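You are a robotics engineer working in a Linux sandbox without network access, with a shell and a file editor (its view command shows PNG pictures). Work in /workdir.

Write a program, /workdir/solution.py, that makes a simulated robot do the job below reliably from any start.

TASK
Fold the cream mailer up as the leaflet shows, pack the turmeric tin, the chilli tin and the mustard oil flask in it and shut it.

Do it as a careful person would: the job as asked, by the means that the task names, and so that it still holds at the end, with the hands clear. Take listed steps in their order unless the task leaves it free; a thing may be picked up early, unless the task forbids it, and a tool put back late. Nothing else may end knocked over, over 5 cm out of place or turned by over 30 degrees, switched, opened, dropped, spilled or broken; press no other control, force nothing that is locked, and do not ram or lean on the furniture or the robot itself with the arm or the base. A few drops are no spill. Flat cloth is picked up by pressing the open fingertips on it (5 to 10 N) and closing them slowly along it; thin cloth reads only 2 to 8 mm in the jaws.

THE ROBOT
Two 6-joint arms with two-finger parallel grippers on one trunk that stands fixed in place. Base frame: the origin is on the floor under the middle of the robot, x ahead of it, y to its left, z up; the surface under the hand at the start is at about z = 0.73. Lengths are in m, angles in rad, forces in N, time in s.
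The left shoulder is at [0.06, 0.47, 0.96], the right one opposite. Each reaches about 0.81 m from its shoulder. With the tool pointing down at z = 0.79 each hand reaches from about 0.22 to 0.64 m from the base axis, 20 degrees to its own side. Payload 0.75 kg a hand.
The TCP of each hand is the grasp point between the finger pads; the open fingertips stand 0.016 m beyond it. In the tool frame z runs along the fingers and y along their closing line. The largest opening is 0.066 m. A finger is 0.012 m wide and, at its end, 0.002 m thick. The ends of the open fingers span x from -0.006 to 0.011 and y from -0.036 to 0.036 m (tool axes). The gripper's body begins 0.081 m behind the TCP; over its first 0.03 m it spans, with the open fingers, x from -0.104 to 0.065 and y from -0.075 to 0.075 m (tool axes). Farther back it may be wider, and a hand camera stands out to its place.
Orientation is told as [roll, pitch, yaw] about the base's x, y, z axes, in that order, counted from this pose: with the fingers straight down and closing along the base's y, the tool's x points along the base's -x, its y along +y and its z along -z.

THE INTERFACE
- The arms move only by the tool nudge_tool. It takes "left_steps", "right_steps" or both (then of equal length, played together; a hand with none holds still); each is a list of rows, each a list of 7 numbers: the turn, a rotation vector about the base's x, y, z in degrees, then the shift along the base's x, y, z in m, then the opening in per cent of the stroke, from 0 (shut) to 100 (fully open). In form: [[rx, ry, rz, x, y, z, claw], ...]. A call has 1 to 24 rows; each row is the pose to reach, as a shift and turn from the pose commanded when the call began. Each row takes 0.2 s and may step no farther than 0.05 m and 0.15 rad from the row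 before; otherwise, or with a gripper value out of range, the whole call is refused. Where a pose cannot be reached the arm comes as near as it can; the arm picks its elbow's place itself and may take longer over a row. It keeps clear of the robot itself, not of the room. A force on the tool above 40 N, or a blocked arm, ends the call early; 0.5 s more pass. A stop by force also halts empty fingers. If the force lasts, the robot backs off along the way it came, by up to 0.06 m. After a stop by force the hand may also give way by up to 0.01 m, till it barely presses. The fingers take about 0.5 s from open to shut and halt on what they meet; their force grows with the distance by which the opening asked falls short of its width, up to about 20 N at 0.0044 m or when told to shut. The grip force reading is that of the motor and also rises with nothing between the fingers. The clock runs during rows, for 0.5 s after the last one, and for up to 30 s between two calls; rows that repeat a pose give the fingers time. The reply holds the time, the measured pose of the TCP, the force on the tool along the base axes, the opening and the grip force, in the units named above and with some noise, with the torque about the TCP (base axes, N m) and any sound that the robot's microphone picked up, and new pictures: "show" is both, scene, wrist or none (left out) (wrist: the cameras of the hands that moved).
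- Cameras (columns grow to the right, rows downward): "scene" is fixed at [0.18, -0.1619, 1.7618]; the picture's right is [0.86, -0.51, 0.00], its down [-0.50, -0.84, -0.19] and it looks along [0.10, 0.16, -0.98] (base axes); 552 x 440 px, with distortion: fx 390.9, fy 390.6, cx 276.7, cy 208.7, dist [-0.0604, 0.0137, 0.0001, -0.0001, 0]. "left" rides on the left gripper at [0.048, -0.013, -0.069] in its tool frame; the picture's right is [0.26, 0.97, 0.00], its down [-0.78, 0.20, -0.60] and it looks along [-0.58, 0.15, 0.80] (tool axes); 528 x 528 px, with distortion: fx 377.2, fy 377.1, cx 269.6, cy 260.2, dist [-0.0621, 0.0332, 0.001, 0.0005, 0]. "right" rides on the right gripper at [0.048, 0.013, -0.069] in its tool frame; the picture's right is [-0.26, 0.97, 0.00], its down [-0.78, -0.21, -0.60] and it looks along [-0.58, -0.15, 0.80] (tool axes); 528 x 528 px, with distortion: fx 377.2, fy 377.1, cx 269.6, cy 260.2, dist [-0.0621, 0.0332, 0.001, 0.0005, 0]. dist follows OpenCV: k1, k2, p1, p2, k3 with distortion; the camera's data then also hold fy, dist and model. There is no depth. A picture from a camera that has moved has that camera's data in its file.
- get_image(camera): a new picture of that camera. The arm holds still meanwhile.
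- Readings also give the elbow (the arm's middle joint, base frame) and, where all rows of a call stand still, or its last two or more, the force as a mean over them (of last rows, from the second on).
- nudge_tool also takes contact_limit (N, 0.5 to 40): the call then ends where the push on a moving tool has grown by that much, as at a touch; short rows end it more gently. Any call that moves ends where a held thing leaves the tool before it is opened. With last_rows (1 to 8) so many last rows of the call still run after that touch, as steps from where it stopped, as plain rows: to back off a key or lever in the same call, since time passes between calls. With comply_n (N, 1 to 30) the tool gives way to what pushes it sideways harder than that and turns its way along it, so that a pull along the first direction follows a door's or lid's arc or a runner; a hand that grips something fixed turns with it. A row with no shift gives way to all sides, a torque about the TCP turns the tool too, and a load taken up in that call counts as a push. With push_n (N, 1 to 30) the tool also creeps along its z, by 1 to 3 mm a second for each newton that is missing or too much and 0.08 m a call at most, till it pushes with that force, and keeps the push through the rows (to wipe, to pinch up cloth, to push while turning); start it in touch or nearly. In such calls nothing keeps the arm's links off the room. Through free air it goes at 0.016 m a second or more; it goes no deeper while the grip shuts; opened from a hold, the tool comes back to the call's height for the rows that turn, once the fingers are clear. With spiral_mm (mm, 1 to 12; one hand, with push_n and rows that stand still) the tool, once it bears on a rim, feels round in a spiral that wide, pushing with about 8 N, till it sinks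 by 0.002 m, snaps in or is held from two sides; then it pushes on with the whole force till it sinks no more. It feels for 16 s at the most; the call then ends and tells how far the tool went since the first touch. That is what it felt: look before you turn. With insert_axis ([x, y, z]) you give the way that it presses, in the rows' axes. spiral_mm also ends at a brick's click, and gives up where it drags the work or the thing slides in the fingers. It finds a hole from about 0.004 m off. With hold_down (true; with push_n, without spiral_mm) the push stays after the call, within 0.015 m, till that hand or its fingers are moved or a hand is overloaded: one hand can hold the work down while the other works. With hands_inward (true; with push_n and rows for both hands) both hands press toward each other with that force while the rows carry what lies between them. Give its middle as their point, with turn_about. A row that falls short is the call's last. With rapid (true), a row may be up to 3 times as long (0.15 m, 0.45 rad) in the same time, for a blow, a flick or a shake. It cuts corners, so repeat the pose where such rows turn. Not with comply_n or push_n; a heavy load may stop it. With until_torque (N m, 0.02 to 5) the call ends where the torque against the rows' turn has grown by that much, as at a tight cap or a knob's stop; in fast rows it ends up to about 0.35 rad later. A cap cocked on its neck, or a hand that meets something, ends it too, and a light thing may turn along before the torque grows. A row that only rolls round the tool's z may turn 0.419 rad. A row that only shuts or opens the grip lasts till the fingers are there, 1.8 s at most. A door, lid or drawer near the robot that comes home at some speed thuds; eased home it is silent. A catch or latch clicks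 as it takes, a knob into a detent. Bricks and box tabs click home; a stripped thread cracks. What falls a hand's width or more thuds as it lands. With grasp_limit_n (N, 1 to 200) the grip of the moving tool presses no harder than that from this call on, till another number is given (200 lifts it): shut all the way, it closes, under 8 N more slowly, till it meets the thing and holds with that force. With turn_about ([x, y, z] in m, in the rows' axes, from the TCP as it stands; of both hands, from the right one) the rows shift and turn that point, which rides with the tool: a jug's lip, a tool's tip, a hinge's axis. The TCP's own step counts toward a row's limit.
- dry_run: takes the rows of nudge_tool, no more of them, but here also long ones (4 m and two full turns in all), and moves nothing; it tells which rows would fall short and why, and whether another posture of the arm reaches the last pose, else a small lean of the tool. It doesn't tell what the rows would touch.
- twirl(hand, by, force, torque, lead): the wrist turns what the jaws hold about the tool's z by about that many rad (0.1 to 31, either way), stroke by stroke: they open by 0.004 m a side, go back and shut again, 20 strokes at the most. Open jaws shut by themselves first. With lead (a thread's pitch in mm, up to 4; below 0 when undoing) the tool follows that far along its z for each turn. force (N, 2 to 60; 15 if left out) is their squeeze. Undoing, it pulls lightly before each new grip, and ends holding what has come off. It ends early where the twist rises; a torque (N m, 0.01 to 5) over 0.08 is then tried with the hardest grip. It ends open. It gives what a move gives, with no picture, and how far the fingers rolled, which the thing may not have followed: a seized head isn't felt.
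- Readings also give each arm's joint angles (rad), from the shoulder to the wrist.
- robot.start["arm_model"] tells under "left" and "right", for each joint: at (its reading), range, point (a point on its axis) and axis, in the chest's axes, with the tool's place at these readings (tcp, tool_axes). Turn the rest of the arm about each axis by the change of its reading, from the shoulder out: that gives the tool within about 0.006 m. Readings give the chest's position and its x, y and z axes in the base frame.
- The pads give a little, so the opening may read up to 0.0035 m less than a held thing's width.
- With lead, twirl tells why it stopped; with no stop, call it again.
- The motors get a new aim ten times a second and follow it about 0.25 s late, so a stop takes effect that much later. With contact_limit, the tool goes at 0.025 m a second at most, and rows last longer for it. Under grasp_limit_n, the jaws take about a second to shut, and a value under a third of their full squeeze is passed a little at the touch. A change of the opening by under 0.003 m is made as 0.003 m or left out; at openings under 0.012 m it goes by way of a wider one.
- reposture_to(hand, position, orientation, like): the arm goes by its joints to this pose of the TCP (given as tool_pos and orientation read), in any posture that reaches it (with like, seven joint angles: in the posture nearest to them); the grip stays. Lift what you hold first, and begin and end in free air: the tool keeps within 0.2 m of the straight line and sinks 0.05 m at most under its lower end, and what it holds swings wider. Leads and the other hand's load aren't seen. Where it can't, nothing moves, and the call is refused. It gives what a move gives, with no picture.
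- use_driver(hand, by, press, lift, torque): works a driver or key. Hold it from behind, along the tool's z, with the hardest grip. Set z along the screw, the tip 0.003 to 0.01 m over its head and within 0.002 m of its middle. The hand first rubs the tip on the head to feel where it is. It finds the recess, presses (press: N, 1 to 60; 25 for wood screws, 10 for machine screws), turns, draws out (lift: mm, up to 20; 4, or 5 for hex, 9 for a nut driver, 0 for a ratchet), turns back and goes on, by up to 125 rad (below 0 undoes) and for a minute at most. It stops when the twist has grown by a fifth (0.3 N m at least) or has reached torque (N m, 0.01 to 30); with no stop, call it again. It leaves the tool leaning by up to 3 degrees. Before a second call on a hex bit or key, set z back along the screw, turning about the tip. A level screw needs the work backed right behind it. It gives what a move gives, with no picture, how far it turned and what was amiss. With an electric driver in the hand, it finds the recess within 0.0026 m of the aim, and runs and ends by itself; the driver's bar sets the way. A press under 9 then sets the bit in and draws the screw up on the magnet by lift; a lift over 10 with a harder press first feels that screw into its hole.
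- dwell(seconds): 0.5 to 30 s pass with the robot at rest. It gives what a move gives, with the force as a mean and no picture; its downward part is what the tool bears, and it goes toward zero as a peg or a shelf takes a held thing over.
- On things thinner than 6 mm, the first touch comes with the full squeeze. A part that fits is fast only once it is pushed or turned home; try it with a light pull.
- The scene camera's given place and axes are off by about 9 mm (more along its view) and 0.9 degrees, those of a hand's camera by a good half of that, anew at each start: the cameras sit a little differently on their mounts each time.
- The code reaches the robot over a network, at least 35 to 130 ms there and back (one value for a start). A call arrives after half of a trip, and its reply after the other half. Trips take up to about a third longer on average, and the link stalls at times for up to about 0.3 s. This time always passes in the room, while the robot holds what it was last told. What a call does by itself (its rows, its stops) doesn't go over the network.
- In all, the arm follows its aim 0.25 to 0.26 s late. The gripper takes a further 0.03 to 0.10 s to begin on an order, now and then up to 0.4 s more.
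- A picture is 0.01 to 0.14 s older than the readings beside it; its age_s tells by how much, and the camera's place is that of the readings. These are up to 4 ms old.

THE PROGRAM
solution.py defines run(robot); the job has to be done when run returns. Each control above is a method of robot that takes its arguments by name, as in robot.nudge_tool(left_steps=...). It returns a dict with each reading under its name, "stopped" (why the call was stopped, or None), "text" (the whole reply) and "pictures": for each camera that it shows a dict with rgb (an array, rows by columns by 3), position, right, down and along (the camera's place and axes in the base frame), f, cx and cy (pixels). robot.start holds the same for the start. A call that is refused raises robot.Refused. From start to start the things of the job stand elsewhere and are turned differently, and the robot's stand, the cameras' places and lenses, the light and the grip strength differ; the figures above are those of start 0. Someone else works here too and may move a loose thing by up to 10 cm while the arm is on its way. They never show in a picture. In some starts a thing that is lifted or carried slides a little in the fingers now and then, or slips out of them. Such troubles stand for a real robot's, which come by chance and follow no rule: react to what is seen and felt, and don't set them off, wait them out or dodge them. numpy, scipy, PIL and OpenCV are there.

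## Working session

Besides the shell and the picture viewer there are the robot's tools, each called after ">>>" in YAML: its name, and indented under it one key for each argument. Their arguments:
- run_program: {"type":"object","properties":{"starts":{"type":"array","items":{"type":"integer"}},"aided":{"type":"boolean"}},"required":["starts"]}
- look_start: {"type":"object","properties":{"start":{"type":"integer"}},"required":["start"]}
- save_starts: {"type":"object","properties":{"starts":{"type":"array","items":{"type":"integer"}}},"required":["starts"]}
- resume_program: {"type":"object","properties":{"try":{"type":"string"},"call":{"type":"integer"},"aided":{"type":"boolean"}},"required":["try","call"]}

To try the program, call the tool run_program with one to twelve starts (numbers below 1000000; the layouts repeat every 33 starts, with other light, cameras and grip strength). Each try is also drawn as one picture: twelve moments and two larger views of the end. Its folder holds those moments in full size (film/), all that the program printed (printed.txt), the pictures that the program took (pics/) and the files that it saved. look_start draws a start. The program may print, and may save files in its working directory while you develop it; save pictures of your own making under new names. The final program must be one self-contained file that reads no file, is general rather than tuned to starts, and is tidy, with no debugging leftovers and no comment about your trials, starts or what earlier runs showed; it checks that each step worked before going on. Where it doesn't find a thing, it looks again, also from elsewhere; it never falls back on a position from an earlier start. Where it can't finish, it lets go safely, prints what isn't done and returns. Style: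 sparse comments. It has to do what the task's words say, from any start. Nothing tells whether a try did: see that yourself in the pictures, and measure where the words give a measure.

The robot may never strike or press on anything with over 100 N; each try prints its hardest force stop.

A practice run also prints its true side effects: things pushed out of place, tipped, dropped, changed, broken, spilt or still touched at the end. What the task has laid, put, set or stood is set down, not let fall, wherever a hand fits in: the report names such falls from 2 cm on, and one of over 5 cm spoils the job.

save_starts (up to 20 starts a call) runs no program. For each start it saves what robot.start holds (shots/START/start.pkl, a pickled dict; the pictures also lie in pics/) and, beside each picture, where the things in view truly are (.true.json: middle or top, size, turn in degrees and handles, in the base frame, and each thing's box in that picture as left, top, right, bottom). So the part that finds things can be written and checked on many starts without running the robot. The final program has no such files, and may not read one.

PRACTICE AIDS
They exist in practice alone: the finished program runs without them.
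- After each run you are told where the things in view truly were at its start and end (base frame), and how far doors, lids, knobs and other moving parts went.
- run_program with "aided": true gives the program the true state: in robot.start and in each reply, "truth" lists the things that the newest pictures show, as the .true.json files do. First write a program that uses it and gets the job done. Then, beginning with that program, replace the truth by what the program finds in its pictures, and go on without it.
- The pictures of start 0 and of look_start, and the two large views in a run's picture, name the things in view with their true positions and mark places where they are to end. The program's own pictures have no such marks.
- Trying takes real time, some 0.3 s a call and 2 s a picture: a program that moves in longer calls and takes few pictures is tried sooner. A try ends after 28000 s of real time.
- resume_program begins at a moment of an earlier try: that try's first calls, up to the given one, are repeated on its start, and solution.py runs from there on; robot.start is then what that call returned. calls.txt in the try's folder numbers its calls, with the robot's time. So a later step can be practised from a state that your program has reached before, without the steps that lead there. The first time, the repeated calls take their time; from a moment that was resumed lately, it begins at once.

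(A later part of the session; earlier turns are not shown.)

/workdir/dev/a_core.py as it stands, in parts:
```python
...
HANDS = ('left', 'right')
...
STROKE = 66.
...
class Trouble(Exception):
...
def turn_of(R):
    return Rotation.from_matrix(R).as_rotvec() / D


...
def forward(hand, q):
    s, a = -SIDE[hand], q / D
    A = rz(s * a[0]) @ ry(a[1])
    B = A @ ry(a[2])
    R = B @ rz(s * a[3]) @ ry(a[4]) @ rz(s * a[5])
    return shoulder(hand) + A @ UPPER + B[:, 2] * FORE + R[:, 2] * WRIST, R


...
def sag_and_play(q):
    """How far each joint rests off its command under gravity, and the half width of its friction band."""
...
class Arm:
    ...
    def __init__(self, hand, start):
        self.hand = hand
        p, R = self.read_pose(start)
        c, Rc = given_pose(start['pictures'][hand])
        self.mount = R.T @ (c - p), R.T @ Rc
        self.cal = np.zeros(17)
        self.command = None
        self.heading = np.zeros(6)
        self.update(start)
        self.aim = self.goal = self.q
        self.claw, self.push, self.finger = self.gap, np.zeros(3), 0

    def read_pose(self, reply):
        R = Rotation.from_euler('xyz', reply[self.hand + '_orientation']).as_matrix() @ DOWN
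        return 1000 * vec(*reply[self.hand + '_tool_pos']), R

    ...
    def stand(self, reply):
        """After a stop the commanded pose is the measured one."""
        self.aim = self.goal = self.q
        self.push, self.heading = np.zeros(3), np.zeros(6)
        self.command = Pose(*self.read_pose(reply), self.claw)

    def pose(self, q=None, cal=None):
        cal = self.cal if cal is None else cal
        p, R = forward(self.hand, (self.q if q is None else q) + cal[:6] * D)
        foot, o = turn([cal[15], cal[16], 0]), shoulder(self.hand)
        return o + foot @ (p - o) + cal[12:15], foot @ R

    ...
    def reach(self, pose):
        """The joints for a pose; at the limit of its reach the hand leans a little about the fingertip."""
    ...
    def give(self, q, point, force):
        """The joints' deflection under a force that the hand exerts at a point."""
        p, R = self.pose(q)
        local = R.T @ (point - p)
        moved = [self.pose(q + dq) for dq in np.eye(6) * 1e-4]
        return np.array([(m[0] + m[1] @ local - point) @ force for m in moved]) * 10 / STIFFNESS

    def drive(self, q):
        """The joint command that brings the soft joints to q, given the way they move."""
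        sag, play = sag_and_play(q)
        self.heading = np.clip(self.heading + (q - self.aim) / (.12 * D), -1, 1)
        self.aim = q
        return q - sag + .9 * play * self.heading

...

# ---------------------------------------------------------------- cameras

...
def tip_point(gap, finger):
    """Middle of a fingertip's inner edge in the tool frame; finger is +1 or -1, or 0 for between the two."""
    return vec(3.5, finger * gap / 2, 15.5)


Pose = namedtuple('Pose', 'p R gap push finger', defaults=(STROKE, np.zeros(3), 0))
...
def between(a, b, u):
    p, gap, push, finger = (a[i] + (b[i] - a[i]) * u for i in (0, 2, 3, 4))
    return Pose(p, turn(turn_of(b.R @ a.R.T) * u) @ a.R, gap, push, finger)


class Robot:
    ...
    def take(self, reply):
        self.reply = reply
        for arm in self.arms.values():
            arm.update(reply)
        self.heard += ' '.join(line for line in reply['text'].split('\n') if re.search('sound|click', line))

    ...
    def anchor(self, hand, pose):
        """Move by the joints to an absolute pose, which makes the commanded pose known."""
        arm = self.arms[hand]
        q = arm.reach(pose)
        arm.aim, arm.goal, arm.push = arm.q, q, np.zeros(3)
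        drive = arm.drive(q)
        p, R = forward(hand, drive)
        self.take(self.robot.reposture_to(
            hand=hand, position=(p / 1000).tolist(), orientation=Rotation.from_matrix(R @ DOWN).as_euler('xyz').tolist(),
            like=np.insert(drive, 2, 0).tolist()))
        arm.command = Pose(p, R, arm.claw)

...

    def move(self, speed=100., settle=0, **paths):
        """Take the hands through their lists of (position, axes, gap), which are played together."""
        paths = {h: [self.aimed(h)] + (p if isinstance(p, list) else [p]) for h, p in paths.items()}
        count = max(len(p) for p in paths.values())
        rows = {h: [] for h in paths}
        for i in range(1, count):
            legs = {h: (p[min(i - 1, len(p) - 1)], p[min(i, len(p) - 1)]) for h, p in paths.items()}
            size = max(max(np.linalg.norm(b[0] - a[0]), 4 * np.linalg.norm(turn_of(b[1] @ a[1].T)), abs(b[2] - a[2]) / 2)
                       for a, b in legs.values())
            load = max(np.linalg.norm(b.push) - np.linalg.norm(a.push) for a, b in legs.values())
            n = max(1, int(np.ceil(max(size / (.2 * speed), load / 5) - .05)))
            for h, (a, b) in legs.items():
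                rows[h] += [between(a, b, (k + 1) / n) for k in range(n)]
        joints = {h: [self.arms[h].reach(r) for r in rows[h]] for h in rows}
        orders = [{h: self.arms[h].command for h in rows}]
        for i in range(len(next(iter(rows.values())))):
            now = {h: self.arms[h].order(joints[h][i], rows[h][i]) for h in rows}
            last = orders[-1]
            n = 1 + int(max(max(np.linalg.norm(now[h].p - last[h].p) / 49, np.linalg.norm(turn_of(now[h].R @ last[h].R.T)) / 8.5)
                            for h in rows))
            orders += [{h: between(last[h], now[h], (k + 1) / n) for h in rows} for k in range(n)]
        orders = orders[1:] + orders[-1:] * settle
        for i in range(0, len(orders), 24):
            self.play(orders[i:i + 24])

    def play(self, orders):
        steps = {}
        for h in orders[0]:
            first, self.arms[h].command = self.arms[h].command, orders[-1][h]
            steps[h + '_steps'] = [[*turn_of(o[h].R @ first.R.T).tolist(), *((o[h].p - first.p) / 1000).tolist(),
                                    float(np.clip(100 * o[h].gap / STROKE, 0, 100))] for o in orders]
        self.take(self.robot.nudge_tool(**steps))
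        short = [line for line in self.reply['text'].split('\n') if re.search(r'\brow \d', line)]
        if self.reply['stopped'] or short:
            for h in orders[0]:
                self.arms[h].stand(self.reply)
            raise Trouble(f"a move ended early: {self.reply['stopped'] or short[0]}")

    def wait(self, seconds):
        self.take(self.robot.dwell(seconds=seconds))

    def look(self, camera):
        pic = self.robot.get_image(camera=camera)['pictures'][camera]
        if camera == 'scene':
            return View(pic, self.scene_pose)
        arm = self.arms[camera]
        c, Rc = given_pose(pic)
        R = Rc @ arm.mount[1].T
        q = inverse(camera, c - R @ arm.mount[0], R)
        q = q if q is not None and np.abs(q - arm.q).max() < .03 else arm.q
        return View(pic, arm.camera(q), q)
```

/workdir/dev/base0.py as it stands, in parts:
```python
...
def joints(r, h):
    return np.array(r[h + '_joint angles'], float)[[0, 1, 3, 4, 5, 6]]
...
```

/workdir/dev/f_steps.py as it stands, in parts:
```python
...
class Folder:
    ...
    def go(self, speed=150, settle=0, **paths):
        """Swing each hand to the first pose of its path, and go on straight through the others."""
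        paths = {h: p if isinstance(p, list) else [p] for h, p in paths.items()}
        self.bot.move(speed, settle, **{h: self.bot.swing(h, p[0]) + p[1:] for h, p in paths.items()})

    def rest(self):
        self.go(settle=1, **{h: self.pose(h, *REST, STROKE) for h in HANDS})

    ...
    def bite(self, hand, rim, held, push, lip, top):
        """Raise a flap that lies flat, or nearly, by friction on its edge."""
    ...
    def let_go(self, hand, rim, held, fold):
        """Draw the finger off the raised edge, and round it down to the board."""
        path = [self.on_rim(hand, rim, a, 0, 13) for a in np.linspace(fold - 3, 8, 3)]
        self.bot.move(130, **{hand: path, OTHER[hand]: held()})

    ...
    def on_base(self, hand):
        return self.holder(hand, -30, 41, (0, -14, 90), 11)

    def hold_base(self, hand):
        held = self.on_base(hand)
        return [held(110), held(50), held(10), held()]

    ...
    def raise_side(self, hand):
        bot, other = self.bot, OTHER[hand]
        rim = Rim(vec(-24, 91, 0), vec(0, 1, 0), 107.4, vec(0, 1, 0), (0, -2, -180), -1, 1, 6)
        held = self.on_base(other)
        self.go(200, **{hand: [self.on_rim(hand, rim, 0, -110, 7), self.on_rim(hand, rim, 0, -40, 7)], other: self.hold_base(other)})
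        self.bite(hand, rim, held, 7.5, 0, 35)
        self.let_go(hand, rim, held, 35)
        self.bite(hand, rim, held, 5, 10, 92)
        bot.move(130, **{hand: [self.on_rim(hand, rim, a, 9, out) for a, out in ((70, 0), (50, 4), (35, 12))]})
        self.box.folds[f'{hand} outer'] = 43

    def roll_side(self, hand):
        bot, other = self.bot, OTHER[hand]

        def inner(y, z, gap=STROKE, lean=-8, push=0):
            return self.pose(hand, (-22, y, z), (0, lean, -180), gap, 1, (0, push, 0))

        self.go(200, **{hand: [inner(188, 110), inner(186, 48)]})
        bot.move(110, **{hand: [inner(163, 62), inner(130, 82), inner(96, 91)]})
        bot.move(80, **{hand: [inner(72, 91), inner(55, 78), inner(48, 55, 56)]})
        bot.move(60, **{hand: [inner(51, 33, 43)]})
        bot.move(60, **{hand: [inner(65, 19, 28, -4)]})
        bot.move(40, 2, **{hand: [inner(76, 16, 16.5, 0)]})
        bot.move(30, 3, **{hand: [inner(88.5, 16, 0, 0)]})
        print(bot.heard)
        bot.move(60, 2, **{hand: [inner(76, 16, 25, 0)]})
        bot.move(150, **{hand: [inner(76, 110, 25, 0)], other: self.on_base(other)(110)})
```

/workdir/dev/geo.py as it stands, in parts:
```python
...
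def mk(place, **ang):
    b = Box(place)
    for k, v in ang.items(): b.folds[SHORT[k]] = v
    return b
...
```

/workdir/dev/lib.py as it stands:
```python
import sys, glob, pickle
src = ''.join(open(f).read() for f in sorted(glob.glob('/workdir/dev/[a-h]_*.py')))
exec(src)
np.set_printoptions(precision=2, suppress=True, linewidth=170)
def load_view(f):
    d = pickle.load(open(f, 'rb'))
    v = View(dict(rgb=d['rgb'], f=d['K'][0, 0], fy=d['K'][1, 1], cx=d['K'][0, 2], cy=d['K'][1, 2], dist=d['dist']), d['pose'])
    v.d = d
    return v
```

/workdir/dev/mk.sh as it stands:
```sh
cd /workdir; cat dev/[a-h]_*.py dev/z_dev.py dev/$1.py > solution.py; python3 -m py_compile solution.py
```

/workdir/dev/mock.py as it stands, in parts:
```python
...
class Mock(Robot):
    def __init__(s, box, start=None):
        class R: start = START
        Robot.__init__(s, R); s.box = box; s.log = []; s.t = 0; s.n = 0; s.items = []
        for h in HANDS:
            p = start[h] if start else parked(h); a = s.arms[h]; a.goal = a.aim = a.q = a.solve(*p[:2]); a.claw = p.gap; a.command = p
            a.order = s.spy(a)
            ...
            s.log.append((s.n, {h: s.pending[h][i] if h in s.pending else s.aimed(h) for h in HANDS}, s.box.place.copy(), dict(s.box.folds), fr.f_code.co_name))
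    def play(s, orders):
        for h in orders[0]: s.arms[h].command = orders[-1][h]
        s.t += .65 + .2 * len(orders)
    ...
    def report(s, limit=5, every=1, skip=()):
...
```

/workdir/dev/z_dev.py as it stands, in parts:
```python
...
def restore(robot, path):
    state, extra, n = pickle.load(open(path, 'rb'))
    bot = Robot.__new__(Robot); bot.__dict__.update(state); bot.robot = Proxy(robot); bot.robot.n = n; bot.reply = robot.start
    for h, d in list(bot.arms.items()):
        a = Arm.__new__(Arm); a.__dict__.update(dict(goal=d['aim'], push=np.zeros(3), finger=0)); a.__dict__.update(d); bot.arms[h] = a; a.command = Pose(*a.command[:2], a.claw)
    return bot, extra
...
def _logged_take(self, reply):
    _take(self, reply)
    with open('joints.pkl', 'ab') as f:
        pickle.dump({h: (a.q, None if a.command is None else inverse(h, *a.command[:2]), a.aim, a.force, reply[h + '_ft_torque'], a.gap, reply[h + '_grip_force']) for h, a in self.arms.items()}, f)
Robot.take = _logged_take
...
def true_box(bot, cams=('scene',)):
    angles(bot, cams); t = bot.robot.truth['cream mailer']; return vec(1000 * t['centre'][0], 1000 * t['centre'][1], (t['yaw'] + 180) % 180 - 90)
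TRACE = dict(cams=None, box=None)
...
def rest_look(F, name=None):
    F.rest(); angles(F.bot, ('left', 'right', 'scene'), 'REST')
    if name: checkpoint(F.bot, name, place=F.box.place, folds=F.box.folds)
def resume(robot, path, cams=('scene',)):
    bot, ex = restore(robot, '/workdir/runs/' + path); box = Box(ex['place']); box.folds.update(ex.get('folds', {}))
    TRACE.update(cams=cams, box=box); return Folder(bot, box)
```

```bash
cd /workdir; grep -n "aim\b\|\.aim" dev/*.py | grep -v "^dev/e[0-9]\|base0\|fit\|kin0\|stiff\|vis0" | cut -c1-170; python3 - <<'E'
s=open('dev/a_core.py').read()
s=s.replace("""        self.aim = self.goal = self.q
        self.claw, self.push""","""        self.goal, self.load = self.q, np.zeros(6)
        self.claw, self.push""")
s=s.replace("""        self.aim = self.goal = self.q
        self.push, self.heading = np.zeros(3), np.zeros(6)""","""        self.goal, self.push, self.heading, self.load = self.q, np.zeros(3), np.zeros(6), np.zeros(6)""")
a=s.index("    def drive(self, q):"); b=s.index("# ---------------------------------------------------------------- cameras")
s=s[:a]+'''    def drive(self, q, load=np.zeros(6)):
        """The joint command that brings the soft joints to q: their friction opposes motion and a growing load."""
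        sag, play = sag_and_play(q)
        sign = np.sign(load)
        growth = np.maximum(np.abs(load) - np.maximum(sign * self.load, 0), 0)
        self.heading = np.clip(self.heading + (q - self.goal + sign * growth) / (.12 * D), -1, 1)
        self.goal, self.load = q, load
        return q + load - sag + .9 * play * self.heading

    def order(self, q, pose):
        """The pose to command so that the hand comes to the given one, with the push that it asks for."""
        load = self.give(q, pose.p + pose.R @ tip_point(pose.gap, pose.finger), pose.push) if pose.push.any() else np.zeros(6)
        self.claw, self.push, self.finger = pose.gap, pose.push, pose.finger
        return Pose(*forward(self.hand, self.drive(q, load)), pose.gap)


'''+s[b:]
s=s.replace("arm.aim, arm.goal, arm.push = arm.q, q, np.zeros(3)","arm.goal, arm.push = arm.q, np.zeros(3)")
open('dev/a_core.py','w').write(s)
s=open('dev/z_dev.py').read()
s=s.replace("dict(goal=d['aim'], push=np.zeros(3), finger=0)","dict(goal=d.get('aim'), push=np.zeros(3), finger=0, load=np.zeros(6))").replace("a.aim, a.force","a.goal, a.force")
open('dev/z_dev.py','w').write(s)
s=open('dev/mock.py').read()
s=s.replace("a.goal = a.aim = a.q","a.goal = a.q")
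open('dev/mock.py','w').write(s)
s=open('dev/f_steps.py').read()
s=s.replace("self.bite(hand, rim, held, 7.5, 0, 35)","self.bite(hand, rim, held, 6, 0, 35)").replace("self.bite(hand, rim, held, 5, 10, 92)","self.bite(hand, rim, held, 4, 10, 92)").replace("(0, -2, -180), -1, 1, 6)","(0, -2, -180), -1, 1, 3)")
open('dev/f_steps.py','w').write(s)
E
grep -n "\.aim\b" dev/[a-h]_*.py dev/z_dev.py dev/mock.py; sh dev/mk.sh e9
```

```text
dev/a_core.py:134:        self.aim = self.goal = self.q
dev/a_core.py:150:        self.aim = self.goal = self.q
dev/a_core.py:194:        self.heading = np.clip(self.heading + (q - self.aim) / (.12 * D), -1, 1)
dev/a_core.py:195:        self.aim = q
dev/a_core.py:394:        arm.aim, arm.goal, arm.push = arm.q, q, np.zeros(3)
dev/a_core.py:407:        start = self.aimed(hand)
dev/a_core.py:413:        paths = {h: [self.aimed(h)] + (p if isinstance(p, list) else [p]) for h, p in paths.items()}
dev/mock.py:8:            p = start[h] if start else parked(h); a = s.arms[h]; a.goal = a.aim = a.q = a.solve(*p[:2]); a.claw = p.gap; a.command = p
dev/mock.py:19:            s.log.append((s.n, {h: s.pending[h][i] if h in s.pending else s.aimed(h) for h in HANDS}, s.box.place.copy(), dict(s.box.folds), fr.f_code.co_n
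dev/z_dev.py:43:        a = Arm.__new__(Arm); a.__dict__.update(dict(goal=d['aim'], push=np.zeros(3), finger=0)); a.__dict__.update(d); bot.arms[h] = a; a.command = Pose(
dev/z_dev.py:51:        pickle.dump({h: (a.q, None if a.command is None else inverse(h, *a.command[:2]), a.aim, a.force, reply[h + '_ft_torque'], a.gap, reply[h + '_grip_
```

>>> resume_program:
  try: "037_start0"
  call: 118
  aided: true

```text
start 0: the program crashed; ended at 219 s after 44 calls; force stops 0; side effects: kit box is still touched; kit box right inner is still touched; picture: runs/039_start0/film.png
truly, at the start (base frame, m): cream mailer middle [0.348, -0.02, 0.743], turned -90.0 degrees; turmeric tin middle [0.337, 0.279, 0.755], turned 24.0 degrees; cream mailer inside top [0.352, -0.02, 0.744], turned -90.0 degrees; chilli tin middle [0.468, 0.283, 0.755], turned 62.0 degrees; mustard oil flask middle [0.382, -0.343, 0.752], turned 34.0 degrees; cream mailer left inner wall middle [0.348, 0.153, 0.743], turned to -0.0 degrees (shut 90.0, open 0.0); cream mailer left wall top middle [0.348, 0.125, 0.743], turned to -0.0 degrees (shut 90.0, open 0.0); cream mailer left outer wall middle [0.348, 0.097, 0.743], turned to 0.0 degrees (shut 90.0, open 0.0); cream mailer right outer wall middle [0.348, -0.137, 0.743], turned to 0.0 degrees (shut 90.0, open 0.0); cream mailer left front ear middle [0.273, 0.09, 0.743], turned to -0.0 degrees (shut 90.0, open 0.0); cream mailer right wall top middle [0.348, -0.165, 0.743], turned to -0.0 degrees (shut 90.0, open 0.0); cream mailer right front ear middle [0.273, -0.13, 0.743], turned to -0.0 degrees (shut 90.0, open 0.0); cream mailer right inner wall middle [0.348, -0.193, 0.743], turned to -0.0 degrees (shut 90.0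, open 0.0); cream mailer right back ear middle [0.423, -0.13, 0.743], turned to 0.0 degrees (shut 90.0, open 0.0); cream mailer left back ear middle [0.423, 0.09, 0.743], turned to 0.0 degrees (shut 90.0, open 0.0); cream mailer front wall middle [0.271, -0.02, 0.743], turned to 0.0 degrees (shut 90.0, open 0.0)
truly, at the end (base frame, m): cream mailer middle [0.336, -0.019, 0.743], turned -91.0 degrees; turmeric tin middle [0.337, 0.279, 0.755], turned 24.0 degrees; cream mailer inside top [0.34, -0.019, 0.744], turned -91.0 degrees; chilli tin middle [0.468, 0.283, 0.755], turned 62.0 degrees; mustard oil flask middle [0.382, -0.343, 0.752], turned 34.0 degrees; cream mailer right front ear middle [0.301, -0.107, 0.771], turned to 90.9 degrees (shut 90.0, open 0.0); cream mailer right inner wall middle [0.335, -0.093, 0.776], turned to 85.7 degrees (shut 90.0, open 0.0); cream mailer right outer wall middle [0.335, -0.11, 0.769], turned to 89.3 degrees (shut 90.0, open 0.0); cream mailer right wall top middle [0.335, -0.109, 0.796], turned to 62.0 degrees (shut 90.0, open 0.0); cream mailer left front ear middle [0.304, 0.07, 0.771], turned to 89.8 degrees (shut 90.0, open 0.0); cream mailer front wall middle [0.28, -0.019, 0.768], turned to 79.3 degrees (shut 90.0, open 0.0); cream mailer left back ear middle [0.371, 0.067, 0.771], turned to 94.6 degrees (shut 90.0, open 0.0); cream mailer left outer wall middle [0.338, 0.098, 0.743], turned to 0.1 degrees (shut 90.0, open 0.0); cream mailer back wall middle [0.392, -0.02, 0.769], turned to 79.4 degrees (shut 90.0, open 0.0); cream mailer left wall top middle [0.338, 0.126, 0.743], turned to -0.1 degrees (shut 90.0, open 0.0); cream mailer right lid wing middle [0.404, -0.122, 0.845], turned to 1.3 degrees (shut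 90.0, open 0.0)
truly, parts that move: cream mailer left inner wall turns from 90 (shut) to 0 (open) degrees: -0 at the start, -0 to 0.1 on the way, 0.1 at the end; cream mailer left wall top turns from 90 (shut) to 0 (open) degrees: -0 at the start, -0.1 to -0 on the way, -0.1 at the end; cream mailer left outer wall turns from 90 (shut) to 0 (open) degrees: 0 at the start, 0 to 0.1 on the way, 0.1 at the end; cream mailer right outer wall turns from 90 (shut) to 0 (open) degrees: 0 at the start, 0 to 93.4 on the way, 89.3 at the end; cream mailer left front ear turns from 90 (shut) to 0 (open) degrees: -0 at the start, -0 to 89.9 on the way, 89.8 at the end; cream mailer right wall top turns from 90 (shut) to 0 (open) degrees: -0 at the start, -0 to 68.6 on the way, 62 at the end; cream mailer right front ear turns from 90 (shut) to 0 (open) degrees: -0 at the start, -0 to 107.2 on the way, 90.9 at the end; cream mailer right inner wall turns from 90 (shut) to 0 (open) degrees: -0 at the start, -0 to 88.6 on the way, 85.7 at the end
OW': 75.0}
raise_side t211 L [-32,42,4] g0 F[0,-2,19] R [-24,189,53] g66 F[2,4,-2]  [147] box [0.336, -0.019, 0.743] -91.0 0 {'BW': 79.1, 'FW': 79.5, 'LBE': 94.6, 'LFE': 89.9, 'RBE': 93.3, 'RFE': 89.3, 'RIW': 3.9, 'ROW': 34.0, 'RWT': 10.4}
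roll_side t212 L [-32,42,4] g0 F[0,-3,18] R [-21,185,49] g66 F[1,0,1]  [150] box [0.336, -0.019, 0.743] -91.0 0 {'BW': 79.1, 'FW': 79.5, 'LBE': 94.6, 'LFE': 89.9, 'RIW': 3.9, 'ROW': 34.0, 'RWT': 10.4}
roll_side t214 L [-32,42,4] g0 F[1,-2,18] R [-21,97,90] g66 F[-2,-3,1]  [153] box [0.336, -0.019, 0.743] -91.0 0 {'BW': 79.1, 'FW': 79.5, 'LBE': 94.6, 'LFE': 89.8, 'RFE': 89.3, 'RIW': 8.8, 'RLW': 1.3, 'ROW': 77.1, 'RWT': 18.2}
roll_side t216 L [-32,42,4] g0 F[1,-3,19] R [-21,49,58] g56 F[-1,-4,2]  [156] box [0.336, -0.019, 0.743] -91.0 0 {'BW': 79.1, 'FW': 79.5, 'LBE': 94.6, 'LFE': 89.8, 'RFE': 107.2, 'RIW': 14.9, 'RLW': 1.3, 'ROW': 93.4, 'RWT': 68.6}
roll_side t217 L [-32,42,4] g0 F[2,-3,18] R [-21,49,37] g43 F[-2,-3,4]  [159] box [0.336, -0.019, 0.743] -91.0 0 {'BW': 79.9, 'FW': 79.6, 'LBE': 94.6, 'LFE': 89.8, 'RFE': 103.7, 'RIW': 58.1, 'RLW': 1.3, 'ROW': 92.7, 'RWT': 59.4}
  NOTE 160 nudge_tool ['stopped in row 2 (right hand): the held thing left the tool; the commanded pose is now the measured one']
roll_side t218 L [-32,42,4] g0 F[-1,3,5] R [-21,65,22] g26 F[2,3,0]  [162] box [0.336, -0.019, 0.743] -91.0 0 {'BW': 79.4, 'FW': 79.3, 'LBE': 94.6, 'LFE': 89.8, 'RFE': 92.2, 'RIW': 86.2, 'RLW': 1.3, 'ROW': 89.8, 'RWT': 61.4}
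Traceback (most recent call last):
  File "solution.py", line 863, in run
    F.raise_side('right'); F.roll_side('right'); rest_look(F, 'e')
                           ~~~~~~~~~~~^^^^^^^^^
  File "solution.py", line 780, in roll_side
    bot.move(60, **{hand: [inner(65, 19, 28, -4)]})
    ~~~~~~~~^^^^^^^^^^^^^^^^^^^^^^^^^^^^^^^^^^^^^^^
  File "solution.py", line 850, in _m
    try: _move(self, *a, **k)
         ~~~~~^^^^^^^^^^^^^^^
  File "solution.py", line 435, in move
    self.play(orders[i:i + 24])
    ~~~~~~~~~^^^^^^^^^^^^^^^^^^
  File "solution.py", line 448, in play
    raise Trouble(f"a move ended early: {self.reply['stopped'] or short[0]}")
<run_path>.Trouble: a move ended early: stopped in row 2 (right hand): the held thing left the tool; the commanded pose is now the measured one
```

```bash
cd /workdir; head -9 runs/039_start0/printed.txt | cut -c1-250
```

```text
 [119] box [0.336, -0.019, 0.743] -91.0 0 {'LBE': 94.6, 'LFE': 89.9, 'LLW': 1.3, 'RBE': 93.3, 'RFE': 89.3, 'RLW': 1.3}
raise_side t198 L [-32,42,4] g0 F[-2,3,21] R [-24,203,41] g66 F[2,0,1]  [123] box [0.336, -0.019, 0.743] -91.0 0 {'BW': 79.1, 'FW': 79.5, 'LBE': 94.6, 'LFE': 89.9, 'RBE': 93.3, 'RFE': 89.3}
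bite t200 L [-32,42,4] g0 F[-1,2,21] R [-24,204,0] g66 F[2,-2,10]  [126] box [0.336, -0.019, 0.743] -91.0 0 {'BW': 79.1, 'FW': 79.5, 'LBE': 94.6, 'LFE': 89.9, 'RBE': 93.3, 'RFE': 89.3}
bite t201 L [-32,42,4] g0 F[-1,9,21] R [-23,197,0] g66 F[-3,-12,8]  [129] box [0.336, -0.019, 0.743] -91.0 0 {'BW': 79.1, 'FW': 79.5, 'LBE': 94.6, 'LFE': 89.9, 'RBE': 93.3, 'RFE': 89.3}
bite t203 L [-32,42,4] g0 F[-2,7,21] R [-26,172,63] g66 F[0,0,-2]  [132] box [0.336, -0.019, 0.743] -91.0 0 {'BW': 79.1, 'FW': 79.5, 'LBE': 94.6, 'LFE': 89.9, 'RBE': 93.3, 'RFE': 89.3, 'RWT': 2.4}
let_go t204 L [-32,42,4] g0 F[-2,3,18] R [-24,208,18] g66 F[0,2,2]  [135] box [0.336, -0.019, 0.743] -91.0 0 {'BW': 79.1, 'FW': 79.5, 'LBE': 94.6, 'LFE': 89.9, 'RBE': 93.3, 'RFE': 89.3, 'RWT': 2.4}
bite t205 L [-32,42,4] g0 F[-1,1,17] R [-24,204,1] g66 F[-3,-4,6]  [138] box [0.336, -0.019, 0.743] -91.0 0 {'BW': 79.1, 'FW': 79.5, 'LBE': 94.6, 'LFE': 89.9, 'RBE': 93.3, 'RFE': 89.3, 'RWT': 2.4}
bite t207 L [-32,42,4] g0 F[0,5,18] R [-23,197,0] g66 F[-2,-8,5]  [141] box [0.336, -0.019, 0.743] -91.0 0 {'BW': 79.1, 'FW': 79.5, 'LBE': 94.6, 'LFE': 89.9, 'RBE': 93.3, 'RFE': 89.3, 'RWT': 2.4}
bite t209 L [-32,42,4] g0 F[-1,-1,17] R [-24,89,99] g66 F[-2,-5,1]  [144] box [0.336, -0.019, 0.743] -91.0 0 {'BW': 79.1, 'FW': 79.5, 'LBE': 94.6, 'LFE': 89.9, 'RBE': 93.3, 'RFE': 89.3, 'RIW': 12.0, 'RLW': 1.3, 'ROW': 75.0}
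```

```bash
cd /workdir; python3 - <<'E'
s=open('dev/a_core.py').read()
a=s.index("        joints = {h: [self.arms[h].reach(r) for r in rows[h]] for h in rows}"); b=s.index("    def wait(self, seconds):")
s=s[:a]+'''        joints = {h: [self.arms[h].reach(r) for r in rows[h]] for h in rows}
        orders = [{h: self.arms[h].order(joints[h][i], rows[h][i]) for h in rows} for i in range(len(next(iter(rows.values()))))]
        self.play(orders + orders[-1:] * settle, holding)

    def short_steps(self, orders):
        steps = [{h: self.arms[h].command for h in orders[0]}]
        for now in orders:
            last = steps[-1]
            n = 1 + int(max(max(np.linalg.norm(now[h].p - last[h].p) / 49, np.linalg.norm(turn_of(now[h].R @ last[h].R.T)) / 8.5)
                            for h in now))
            steps += [{h: between(last[h], now[h], (k + 1) / n) for h in now} for k in range(n)]
        return steps[1:]

    def play(self, orders, holding):
        """Run the orders. Card that folds away between the jaws counts as a slip, which matters only while holding."""
        slips = 0
        while orders:
            orders = self.short_steps(orders)
            batch, steps = orders[:24], {}
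            for h in batch[0]:
                first, self.arms[h].command = self.arms[h].command, batch[-1][h]
                steps[h + '_steps'] = [[*turn_of(o[h].R @ first.R.T).tolist(), *((o[h].p - first.p) / 1000).tolist(),
                                        float(np.clip(100 * o[h].gap / STROKE, 0, 100))] for o in batch]
            self.take(self.robot.nudge_tool(**steps))
            why = self.reply['stopped'] or next((line for line in self.reply['text'].split('\\n') if re.search(r'\\brow \\d', line)), '')
            if not why:
                orders = orders[24:]
            elif 'left the tool' in why and not holding and slips < 6:
                slips += 1
                row = re.search(r'row (\\d+)', why)
                still = {h: arm.command for h, arm in self.arms.items()}
                orders = [{**still, **o} for o in orders[min(int(row[1]), len(batch)) - 1 if row else 0:]]
                for arm in self.arms.values():
                    arm.command = Pose(*arm.read_pose(self.reply), arm.gap)
            else:
                for arm in self.arms.values():
                    arm.stand(self.reply)
                raise Trouble(f'a move ended early: {why}')

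'''+s[b:]
s=s.replace("def move(self, speed=100., settle=0, **paths):","def move(self, speed=100., settle=0, holding=False, **paths):")
open('dev/a_core.py','w').write(s)
s=open('dev/mock.py').read()
s=s.replace("""    def play(s, orders):
""","""    def play(s, orders, holding):
        orders = s.short_steps(orders)
""")
open('dev/mock.py','w').write(s)
s=open('dev/f_steps.py').read()
s=s.replace("""        self.bite(hand, rim, held, 6, 0, 35)
        self.let_go(hand, rim, held, 35)
        self.bite(hand, rim, held, 4, 10, 92)
""","""        self.bite(hand, rim, held, 5, 10, 92)
""")
s=s.replace("def roll_side(self, hand):","def roll_side(self, hand, hold):")
s=s.replace("self.go(200, **{hand: [inner(188, 110), inner(186, 48)]})","self.go(200, **{hand: [inner(196, 110), inner(194, 45)]}, **({other: self.hold_base(other)} if hold else {}))")
open('dev/f_steps.py','w').write(s)
E
cat > dev/e9.py <<'E'
def run(robot):
    F = resume(robot, '037_start0/ck_d.pkl', ['scene'])
    F.box.place = true_box(F.bot)
    F.raise_side('left'); F.go(200, left=F.pose('left', (-22, 190, 130), (0, -8, -180), 66), right=F.on_base('right')(110))
    F.raise_side('right'); TRACE['cams'] = ['right', 'scene']; F.roll_side('right', False); rest_look(F, 'e')
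    F.box.place = true_box(F.bot); TRACE['cams'] = ['scene']
    F.roll_side('left', True); rest_look(F, 'f')
E
sh dev/mk.sh e9
cat > /tmp/p8.py <<'E'
for f in ('lib','geo','mock'): exec(open(f'/workdir/dev/{f}.py').read())
for y in (-20,-120):
    box=mk((335,y,0),FW=80,BW=80,LFE=90,RFE=90,LBE=90,RBE=90); F=Folder(Mock(box),box); F.rest(); F.bot.log=[]
    F.raise_side('left'); F.go(200, left=F.pose('left', (-22, 190, 130), (0, -8, -180), 66), right=F.on_base('right')(110))
    F.raise_side('right'); F.roll_side('right', False); F.rest(); F.roll_side('left', True); F.rest()
    F.bot.report(3, 2, skip=[h+' '+k for h in HANDS for k in ('outer','top','inner')])
E
python3 /tmp/p8.py
```

```text
19 roll_side (2) q5 0.65 q6 2.43 -1 R:f-1/right front ear@1; -0 R:f+1/right front ear@1
29 roll_side (2) q5 0.57 q6 2.33 -1 L:f+1/left front ear@1; -0 L:f-1/left front ear@1
time 97.4 calls 32


13 roll_side (5) q5 0.54 q6 3.00 
14 roll_side (6) q5 0.57 q6 2.93 
19 roll_side (2) q5 0.66 q6 2.61 -1 R:f-1/right front ear@1; -0 R:f+1/right front ear@1
29 roll_side (2) q5 0.44 q6 2.03 -1 L:f+1/left front ear@1; -0 L:f-1/left front ear@1
time 99.6 calls 32
```

>>> resume_program:
  try: "037_start0"
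  call: 118
  aided: true

```text
start 0: the program ran to its end; ended at 293 s after 87 calls; force stops 0; side effects: none; picture: runs/040_start0/film.png
truly, at the start (base frame, m): cream mailer middle [0.348, -0.02, 0.743], turned -90.0 degrees; turmeric tin middle [0.337, 0.279, 0.755], turned 24.0 degrees; cream mailer inside top [0.352, -0.02, 0.744], turned -90.0 degrees; chilli tin middle [0.468, 0.283, 0.755], turned 62.0 degrees; mustard oil flask middle [0.382, -0.343, 0.752], turned 34.0 degrees; cream mailer left inner wall middle [0.348, 0.153, 0.743], turned to -0.0 degrees (shut 90.0, open 0.0); cream mailer left wall top middle [0.348, 0.125, 0.743], turned to -0.0 degrees (shut 90.0, open 0.0); cream mailer left outer wall middle [0.348, 0.097, 0.743], turned to 0.0 degrees (shut 90.0, open 0.0); cream mailer right outer wall middle [0.348, -0.137, 0.743], turned to 0.0 degrees (shut 90.0, open 0.0); cream mailer left front ear middle [0.273, 0.09, 0.743], turned to -0.0 degrees (shut 90.0, open 0.0); cream mailer right wall top middle [0.348, -0.165, 0.743], turned to -0.0 degrees (shut 90.0, open 0.0); cream mailer right front ear middle [0.273, -0.13, 0.743], turned to -0.0 degrees (shut 90.0, open 0.0); cream mailer right inner wall middle [0.348, -0.193, 0.743], turned to -0.0 degrees (shut 90.0, open 0.0); cream mailer right back ear middle [0.423, -0.13, 0.743], turned to 0.0 degrees (shut 90.0, open 0.0); cream mailer left back ear middle [0.423, 0.09, 0.743], turned to 0.0 degrees (shut 90.0, open 0.0); cream mailer front wall middle [0.271, -0.02, 0.743], turned to 0.0 degrees (shut 90.0, open 0.0)
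truly, at the end (base frame, m): cream mailer middle [0.324, -0.011, 0.743], turned -92.0 degrees; turmeric tin middle [0.314, 0.334, 0.755], turned 24.0 degrees; cream mailer inside top [0.328, -0.011, 0.744], turned -92.0 degrees; chilli tin middle [0.468, 0.283, 0.755], turned 62.0 degrees; mustard oil flask middle [0.382, -0.343, 0.752], turned 34.0 degrees; cream mailer left lid wing middle [0.401, 0.088, 0.844], turned to 1.2 degrees (shut 90.0, open 0.0); cream mailer right lid wing middle [0.394, -0.115, 0.844], turned to 1.2 degrees (shut 90.0, open 0.0); cream mailer right inner wall middle [0.32, -0.12, 0.802], turned to 60.1 degrees (shut 90.0, open 0.0); cream mailer right wall top middle [0.32, -0.138, 0.783], turned to 31.3 degrees (shut 90.0, open 0.0); cream mailer left front ear middle [0.294, 0.086, 0.77], turned to 71.3 degrees (shut 90.0, open 0.0); cream mailer right front ear middle [0.288, -0.099, 0.771], turned to 87.7 degrees (shut 90.0, open 0.0); cream mailer right outer wall middle [0.32, -0.12, 0.762], turned to 45.5 degrees (shut 90.0, open 0.0); cream mailer right back ear middle [0.356, -0.102, 0.772], turned to 85.8 degrees (shut 90.0, open 0.0); cream mailer left back ear middle [0.362, 0.075, 0.772], turned to 94.2 degrees (shut 90.0, open 0.0); cream mailer tuck flap middle [0.413, -0.014, 0.913], turned to 0.0 degrees (shut 90.0, open 0.0); cream mailer left inner wall middle [0.331, 0.161, 0.749], turned to 9.0 degrees (shut 90.0, open 0.0)
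truly, parts that move: cream mailer left inner wall turns from 90 (shut) to 0 (open) degrees: -0 at the start, -0 to 9 on the way, 9 at the end; cream mailer left wall top turns from 90 (shut) to 0 (open) degrees: -0 at the start, -0.1 to 3.8 on the way, 3.8 at the end; cream mailer left outer wall turns from 90 (shut) to 0 (open) degrees: 0 at the start, 0 to 0.5 on the way, 0.3 at the end; cream mailer right outer wall turns from 90 (shut) to 0 (open) degrees: 0 at the start, 0 to 93.2 on the way, 45.5 at the end; cream mailer left front ear turns from 90 (shut) to 0 (open) degrees: -0 at the start, -0 to 89.9 on the way, 71.3 at the end; cream mailer right wall top turns from 90 (shut) to 0 (open) degrees: -0 at the start, -0 to 68.3 on the way, 31.3 at the end; cream mailer right front ear turns from 90 (shut) to 0 (open) degrees: -0 at the start, -0 to 106.2 on the way, 87.7 at the end; cream mailer right inner wall turns from 90 (shut) to 0 (open) degrees: -0 at the start, -0 to 119 on the way, 60.1 at the end
BE': 85.8, 'RFE': 87.7, 'RIW': 63.8, 'RLW': 1.2, 'ROW': 50.8, 'RWT': 33.8}
roll_side t272 L [-19,189,57] g66 F[1,0,1] R [-33,42,3] g0 F[-2,-2,12]  [184] box [0.324, -0.01, 0.743] -92.0 0 {'BW': 77.3, 'FW': 80.3, 'LIW': 9.0, 'LWT': 3.8, 'RBE': 85.8, 'RFE': 87.7, 'RIW': 63.7, 'ROW': 45.9, 'RWT': 33.9}
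roll_side t274 L [-18,91,101] g66 F[-2,3,1] R [-33,42,3] g0 F[-1,-3,13]  [186] box [0.324, -0.01, 0.743] -92.0 0 {'BW': 77.3, 'FW': 80.3, 'LBE': 94.2, 'LFE': 83.3, 'LLW': 1.2, 'RBE': 85.8, 'RFE': 87.7, 'RIW': 63.7, 'ROW': 45.9, 'RWT': 33.9}
roll_side t275 L [-19,44,67] g56 F[-2,4,1] R [-33,42,3] g0 F[-1,-3,13]  [188] box [0.324, -0.01, 0.743] -92.0 0 {'BW': 77.3, 'FW': 80.3, 'LBE': 94.2, 'LFE': 83.3, 'LLW': 1.2, 'RBE': 85.8, 'RFE': 87.7, 'RIW': 63.7, 'ROW': 45.9, 'RWT': 33.9}
roll_side t276 L [-19,45,46] g43 F[-2,3,1] R [-33,42,3] g0 F[-2,-2,12]  [190] box [0.324, -0.01, 0.743] -92.0 0 {'BW': 77.3, 'FW': 80.5, 'LBE': 94.2, 'LFE': 79.3, 'LWT': 3.8, 'RBE': 85.8, 'RFE': 87.7, 'RIW': 63.7, 'ROW': 45.9, 'RWT': 33.9}
roll_side t277 L [-19,60,32] g28 F[-2,4,0] R [-33,42,3] g0 F[-2,-2,12]  [192] box [0.324, -0.01, 0.743] -92.0 0 {'BW': 77.3, 'FW': 80.8, 'LBE': 94.2, 'LFE': 70.4, 'LWT': 3.8, 'RBE': 85.8, 'RFE': 87.7, 'RIW': 63.7, 'ROW': 45.9, 'RWT': 33.9}
roll_side t279 L [-19,71,28] g16 F[-3,5,0] R [-33,42,3] g0 F[-2,-2,13]  [194] box [0.325, -0.01, 0.743] -92.0 0 {'BW': 77.3, 'FW': 80.8, 'LBE': 94.2, 'LFE': 71.4, 'LWT': 3.8, 'RBE': 85.8, 'RFE': 87.7, 'RIW': 63.7, 'ROW': 45.9, 'RWT': 33.9}
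roll_side t280 L [-19,83,27] g0 F[2,-6,-2] R [-33,42,3] g0 F[-2,-1,12]  [196] box [0.325, -0.01, 0.743] -92.0 0 {'FW': 80.8, 'LBE': 94.2, 'LFE': 71.4, 'LIW': 9.0, 'LWT': 3.8, 'RBE': 85.8, 'RFE': 87.7, 'RIW': 63.7, 'ROW': 45.9, 'RWT': 33.9}

roll_side t282 L [-18,71,26] g25 F[2,-5,-2] R [-33,42,3] g0 F[-2,-2,12]  [198] box [0.325, -0.01, 0.743] -92.0 0 {'FW': 80.8, 'LBE': 94.2, 'LFE': 58.8, 'LIW': 9.0, 'LWT': 3.8, 'RBE': 85.8, 'RFE': 87.7, 'RIW': 63.7, 'ROW': 45.9, 'RWT': 33.9}
roll_side t283 L [-16,72,119] g25 F[0,1,-3] R [-28,36,118] g0 F[1,0,-3]  [200] box [0.324, -0.011, 0.743] -92.0 0 {'FW': 80.8, 'LBE': 94.2, 'LFE': 71.3, 'LLW': 1.2, 'RBE': 85.8, 'RFE': 87.7, 'RIW': 60.1, 'RLW': 1.2, 'RWT': 31.3}
rest t293 L [-16,130,180] g65 F[3,-3,0] R [-17,131,178] g66 F[2,1,-1] [202]
REST [205] box [0.324, -0.011, 0.743] -92.0 0 {'LBE': 94.2, 'LFE': 71.3, 'LIW': 9.0, 'LLW': 1.2, 'LWT': 3.8, 'RBE': 85.8, 'RFE': 87.7, 'RIW': 60.1, 'RLW': 1.2, 'ROW': 45.5, 'RWT': 31.3}
checkpoint f at call 205
```

```bash
cd /workdir; cat runs/040_start0/printed.txt | cut -c1-270 | sed "s/'//g; s/, 0.743//; s/: /:/g" | head -30
```

```text
 [119] box [0.336, -0.019] -91.0 0 {LBE:94.6, LFE:89.9, LLW:1.3, RBE:93.3, RFE:89.3, RLW:1.3}
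raise_side t201 L [-23,204,43] g65 F[1,-1,2] R [-32,43,3] g0 F[-2,-4,19]  [123] box [0.336, -0.019] -91.0 0 {BW:79.1, FW:79.5, LBE:94.6, LFE:89.9, RBE:93.3, RFE:89.3}
bite t203 L [-25,204,1] g65 F[0,0,8] R [-32,43,3] g0 F[-1,-2,19]  [125] box [0.336, -0.019] -91.0 0 {BW:79.1, FW:79.5, LBE:94.6, LFE:89.9, RBE:93.3, RFE:89.3}
bite t204 L [-24,200,1] g66 F[-5,15,10] R [-32,43,3] g0 F[-3,-10,22]  [127] box [0.336, -0.019] -91.0 0 {BW:79.1, FW:79.5, LBE:94.6, LFE:89.9, RBE:93.3, RFE:89.3}
bite t206 L [-25,87,98] g65 F[-2,5,0] R [-32,43,3] g0 F[-2,-3,21]  [129] box [0.336, -0.019] -91.0 0 {BW:79.1, FW:79.5, LBE:94.6, LFE:89.9, LLW:1.3, L:0.9, RBE:93.3, RFE:89.3}
raise_side t208 L [-23,189,54] g65 F[4,-3,-2] R [-32,43,3] g0 F[-3,-3,20]  [131] box [0.336, -0.019] -91.0 0 {BW:79.1, FW:79.5, LBE:94.6, LFE:89.9, LIW:9.0, LWT:3.5, RBE:93.3, RFE:89.3}
run t210 L [-20,189,129] g65 F[3,-3,-1] R [-31,40,111] g0 F[0,0,-2]  [133] box [0.335, -0.02] -91.0 0 {BW:79.0, FW:79.5, LIW:9.0, LLW:1.2, LWT:3.5, L:0.8, RBE:93.3, RFE:89.3, RLW:1.3}
raise_side t225 L [-32,44,4] g0 F[-2,5,19] R [-23,206,41] g64 F[0,1,0]  [137] box [0.335, -0.02] -91.0 0 {BW:79.0, FW:79.5, LBE:94.6, LFE:89.8, LWT:3.5, RBE:93.3, RFE:89.3}
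bite t227 L [-32,44,4] g0 F[-2,5,18] R [-24,205,0] g64 F[0,0,8]  [139] box [0.335, -0.02] -91.0 0 {BW:79.0, FW:79.5, LBE:94.6, LFE:89.8, LWT:3.5, RBE:93.2, RFE:89.3}
bite t228 L [-32,44,4] g0 F[-1,9,23] R [-23,199,0] g66 F[-4,-12,5]  [141] box [0.335, -0.02] -91.0 0 {BW:79.0, FW:79.5, LBE:94.6, LFE:89.8, LWT:3.5, RBE:93.2, RFE:89.3}
bite t230 L [-32,43,4] g0 F[-2,4,22] R [-24,86,100] g66 F[-2,-4,0]  [143] box [0.335, -0.021] -91.0 0 {BW:79.0, FW:79.5, LBE:94.6, LFE:89.8, LWT:3.5, RFE:89.3, RIW:18.5, RLW:1.3, ROW:73.1, RWT:24.4}
raise_side t232 L [-32,43,4] g0 F[-2,5,22] R [-24,189,54] g66 F[3,3,-1]  [145] box [0.335, -0.021] -91.0 0 {BW:79.0, FW:79.5, LBE:94.6, LFE:89.8, LWT:3.5, RBE:93.2, RFE:89.3, RIW:8.3, ROW:32.9, RWT:11.1}
roll_side t234 L [-32,43,4] g0 F[-1,3,22] R [-21,193,46] g66 F[0,0,1]  [148] box [0.335, -0.021] -91.0 0 {BW:79.0, FW:79.5, LBE:94.6, LFE:89.8, LIW:9.0, LWT:3.5, RIW:8.3, ROW:32.9, RWT:11.1}
roll_side t235 L [-32,43,4] g0 F[-2,4,21] R [-21,96,91] g66 F[-2,-3,0]  [151] box [0.335, -0.021] -91.0 0 {BW:79.0, FW:79.5, LBE:94.6, LFE:89.8, LWT:3.5, RFE:89.3, RIW:13.2, RLW:1.3, ROW:77.2, RWT:17.9}
roll_side t237 L [-32,43,4] g0 F[-2,3,21] R [-21,47,58] g56 F[-3,-3,2]  [154] box [0.335, -0.021] -91.0 0 {BW:79.0, FW:79.5, LBE:94.6, LFE:89.8, LWT:3.5, RFE:106.2, RIW:21.9, RLW:1.3, ROW:93.2, RWT:63.2}
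roll_side t238 L [-32,43,4] g0 F[-1,4,21] R [-21,50,36] g43 F[-3,-4,4]  [157] box [0.335, -0.021] -91.0 0 {BW:79.2, FW:79.8, LBE:94.6, LFE:89.8, LWT:3.5, RFE:97.8, RIW:48.7, RLW:1.3, ROW:91.5, RWT:68.3}
  NOTE 158 nudge_tool [stopped in row 2 (right hand):the held thing left the tool; the commanded pose is now the measured one]
roll_side t241 L [-32,43,4] g0 F[1,1,11] R [-19,64,24] g28 F[0,-4,0]  [161] box [0.336, -0.021] -91.0 0 {BW:79.4, FW:79.8, LBE:94.6, LFE:89.8, LWT:3.5, RFE:96.4, RIW:85.1, RLW:1.3, ROW:91.5, RWT:60.9}
  NOTE 162 nudge_tool [stopped in row 4 (right hand):the held thing left the tool; the commanded pose is now the measured one]
roll_side t244 L [-31,44,4] g0 F[-1,3,10] R [-17,76,23] g16 F[-2,-6,-1]  [165] box [0.337, -0.02] -90.0 0 {BW:79.6, FW:79.9, LBE:94.6, LFE:89.8, LWT:3.5, RFE:93.3, RIW:105.8, RLW:1.3, ROW:91.0, RWT:57.6}
roll_side t246 L [-31,45,4] g0 F[0,5,11] R [-17,86,22] g6 F[3,2,-4]  [168] box [0.337, -0.02] -90.0 0 {BW:79.9, FW:80.2, LBE:94.5, LFE:89.8, LWT:3.5, RIW:119.0, RLW:1.3, ROW:90.1, RWT:60.4}

roll_side t248 L [-31,44,4] g0 F[0,3,10] R [-18,74,25] g25 F[2,2,-2]  [171] box [0.337, -0.02] -90.0 0 {BW:80.1, FW:80.3, LBE:94.5, LFE:89.8, LWT:3.6, RFE:89.3, RIW:104.5, RLW:1.3, ROW:89.1, RWT:53.6}
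roll_side t249 L [-28,33,121] g0 F[0,1,-3] R [-18,72,118] g25 F[-1,0,-2]  [174] box [0.326, -0.025, 0.785] -88.0 17 {BW:79.8, FW:80.3, LBE:94.2, LFE:83.3, LLW:1.2, RFE:87.7, RIW:73.8, RLW:1.3, ROW:72.9, RWT:37.5}
rest t259 L [-17,130,180] g66 F[3,-2,0] R [-17,131,177] g65 F[4,3,-1] [176]
REST [179] box [0.324, -0.01] -92.0 0 {LBE:94.2, LFE:83.3, LIW:9.0, LLW:1.2, RBE:85.8, RFE:87.7, RIW:63.8, RLW:1.2, ROW:50.8, RWT:33.8}
checkpoint e at call 179
 [180] box [0.324, -0.01] -92.0 0 {LBE:94.2, LFE:83.3, LLW:1.2, RBE:85.8, RFE:87.7, RIW:63.8, RLW:1.2, ROW:50.8, RWT:33.8}
roll_side t272 L [-19,189,57] g66 F[1,0,1] R [-33,42,3] g0 F[-2,-2,12]  [184] box [0.324, -0.01] -92.0 0 {BW:77.3, FW:80.3, LIW:9.0, LWT:3.8, RBE:85.8, RFE:87.7, RIW:63.7, ROW:45.9, RWT:33.9}
roll_side t274 L [-18,91,101] g66 F[-2,3,1] R [-33,42,3] g0 F[-1,-3,13]  [186] box [0.324, -0.01] -92.0 0 {BW:77.3, FW:80.3, LBE:94.2, LFE:83.3, LLW:1.2, RBE:85.8, RFE:87.7, RIW:63.7, ROW:45.9, RWT:33.9}
```

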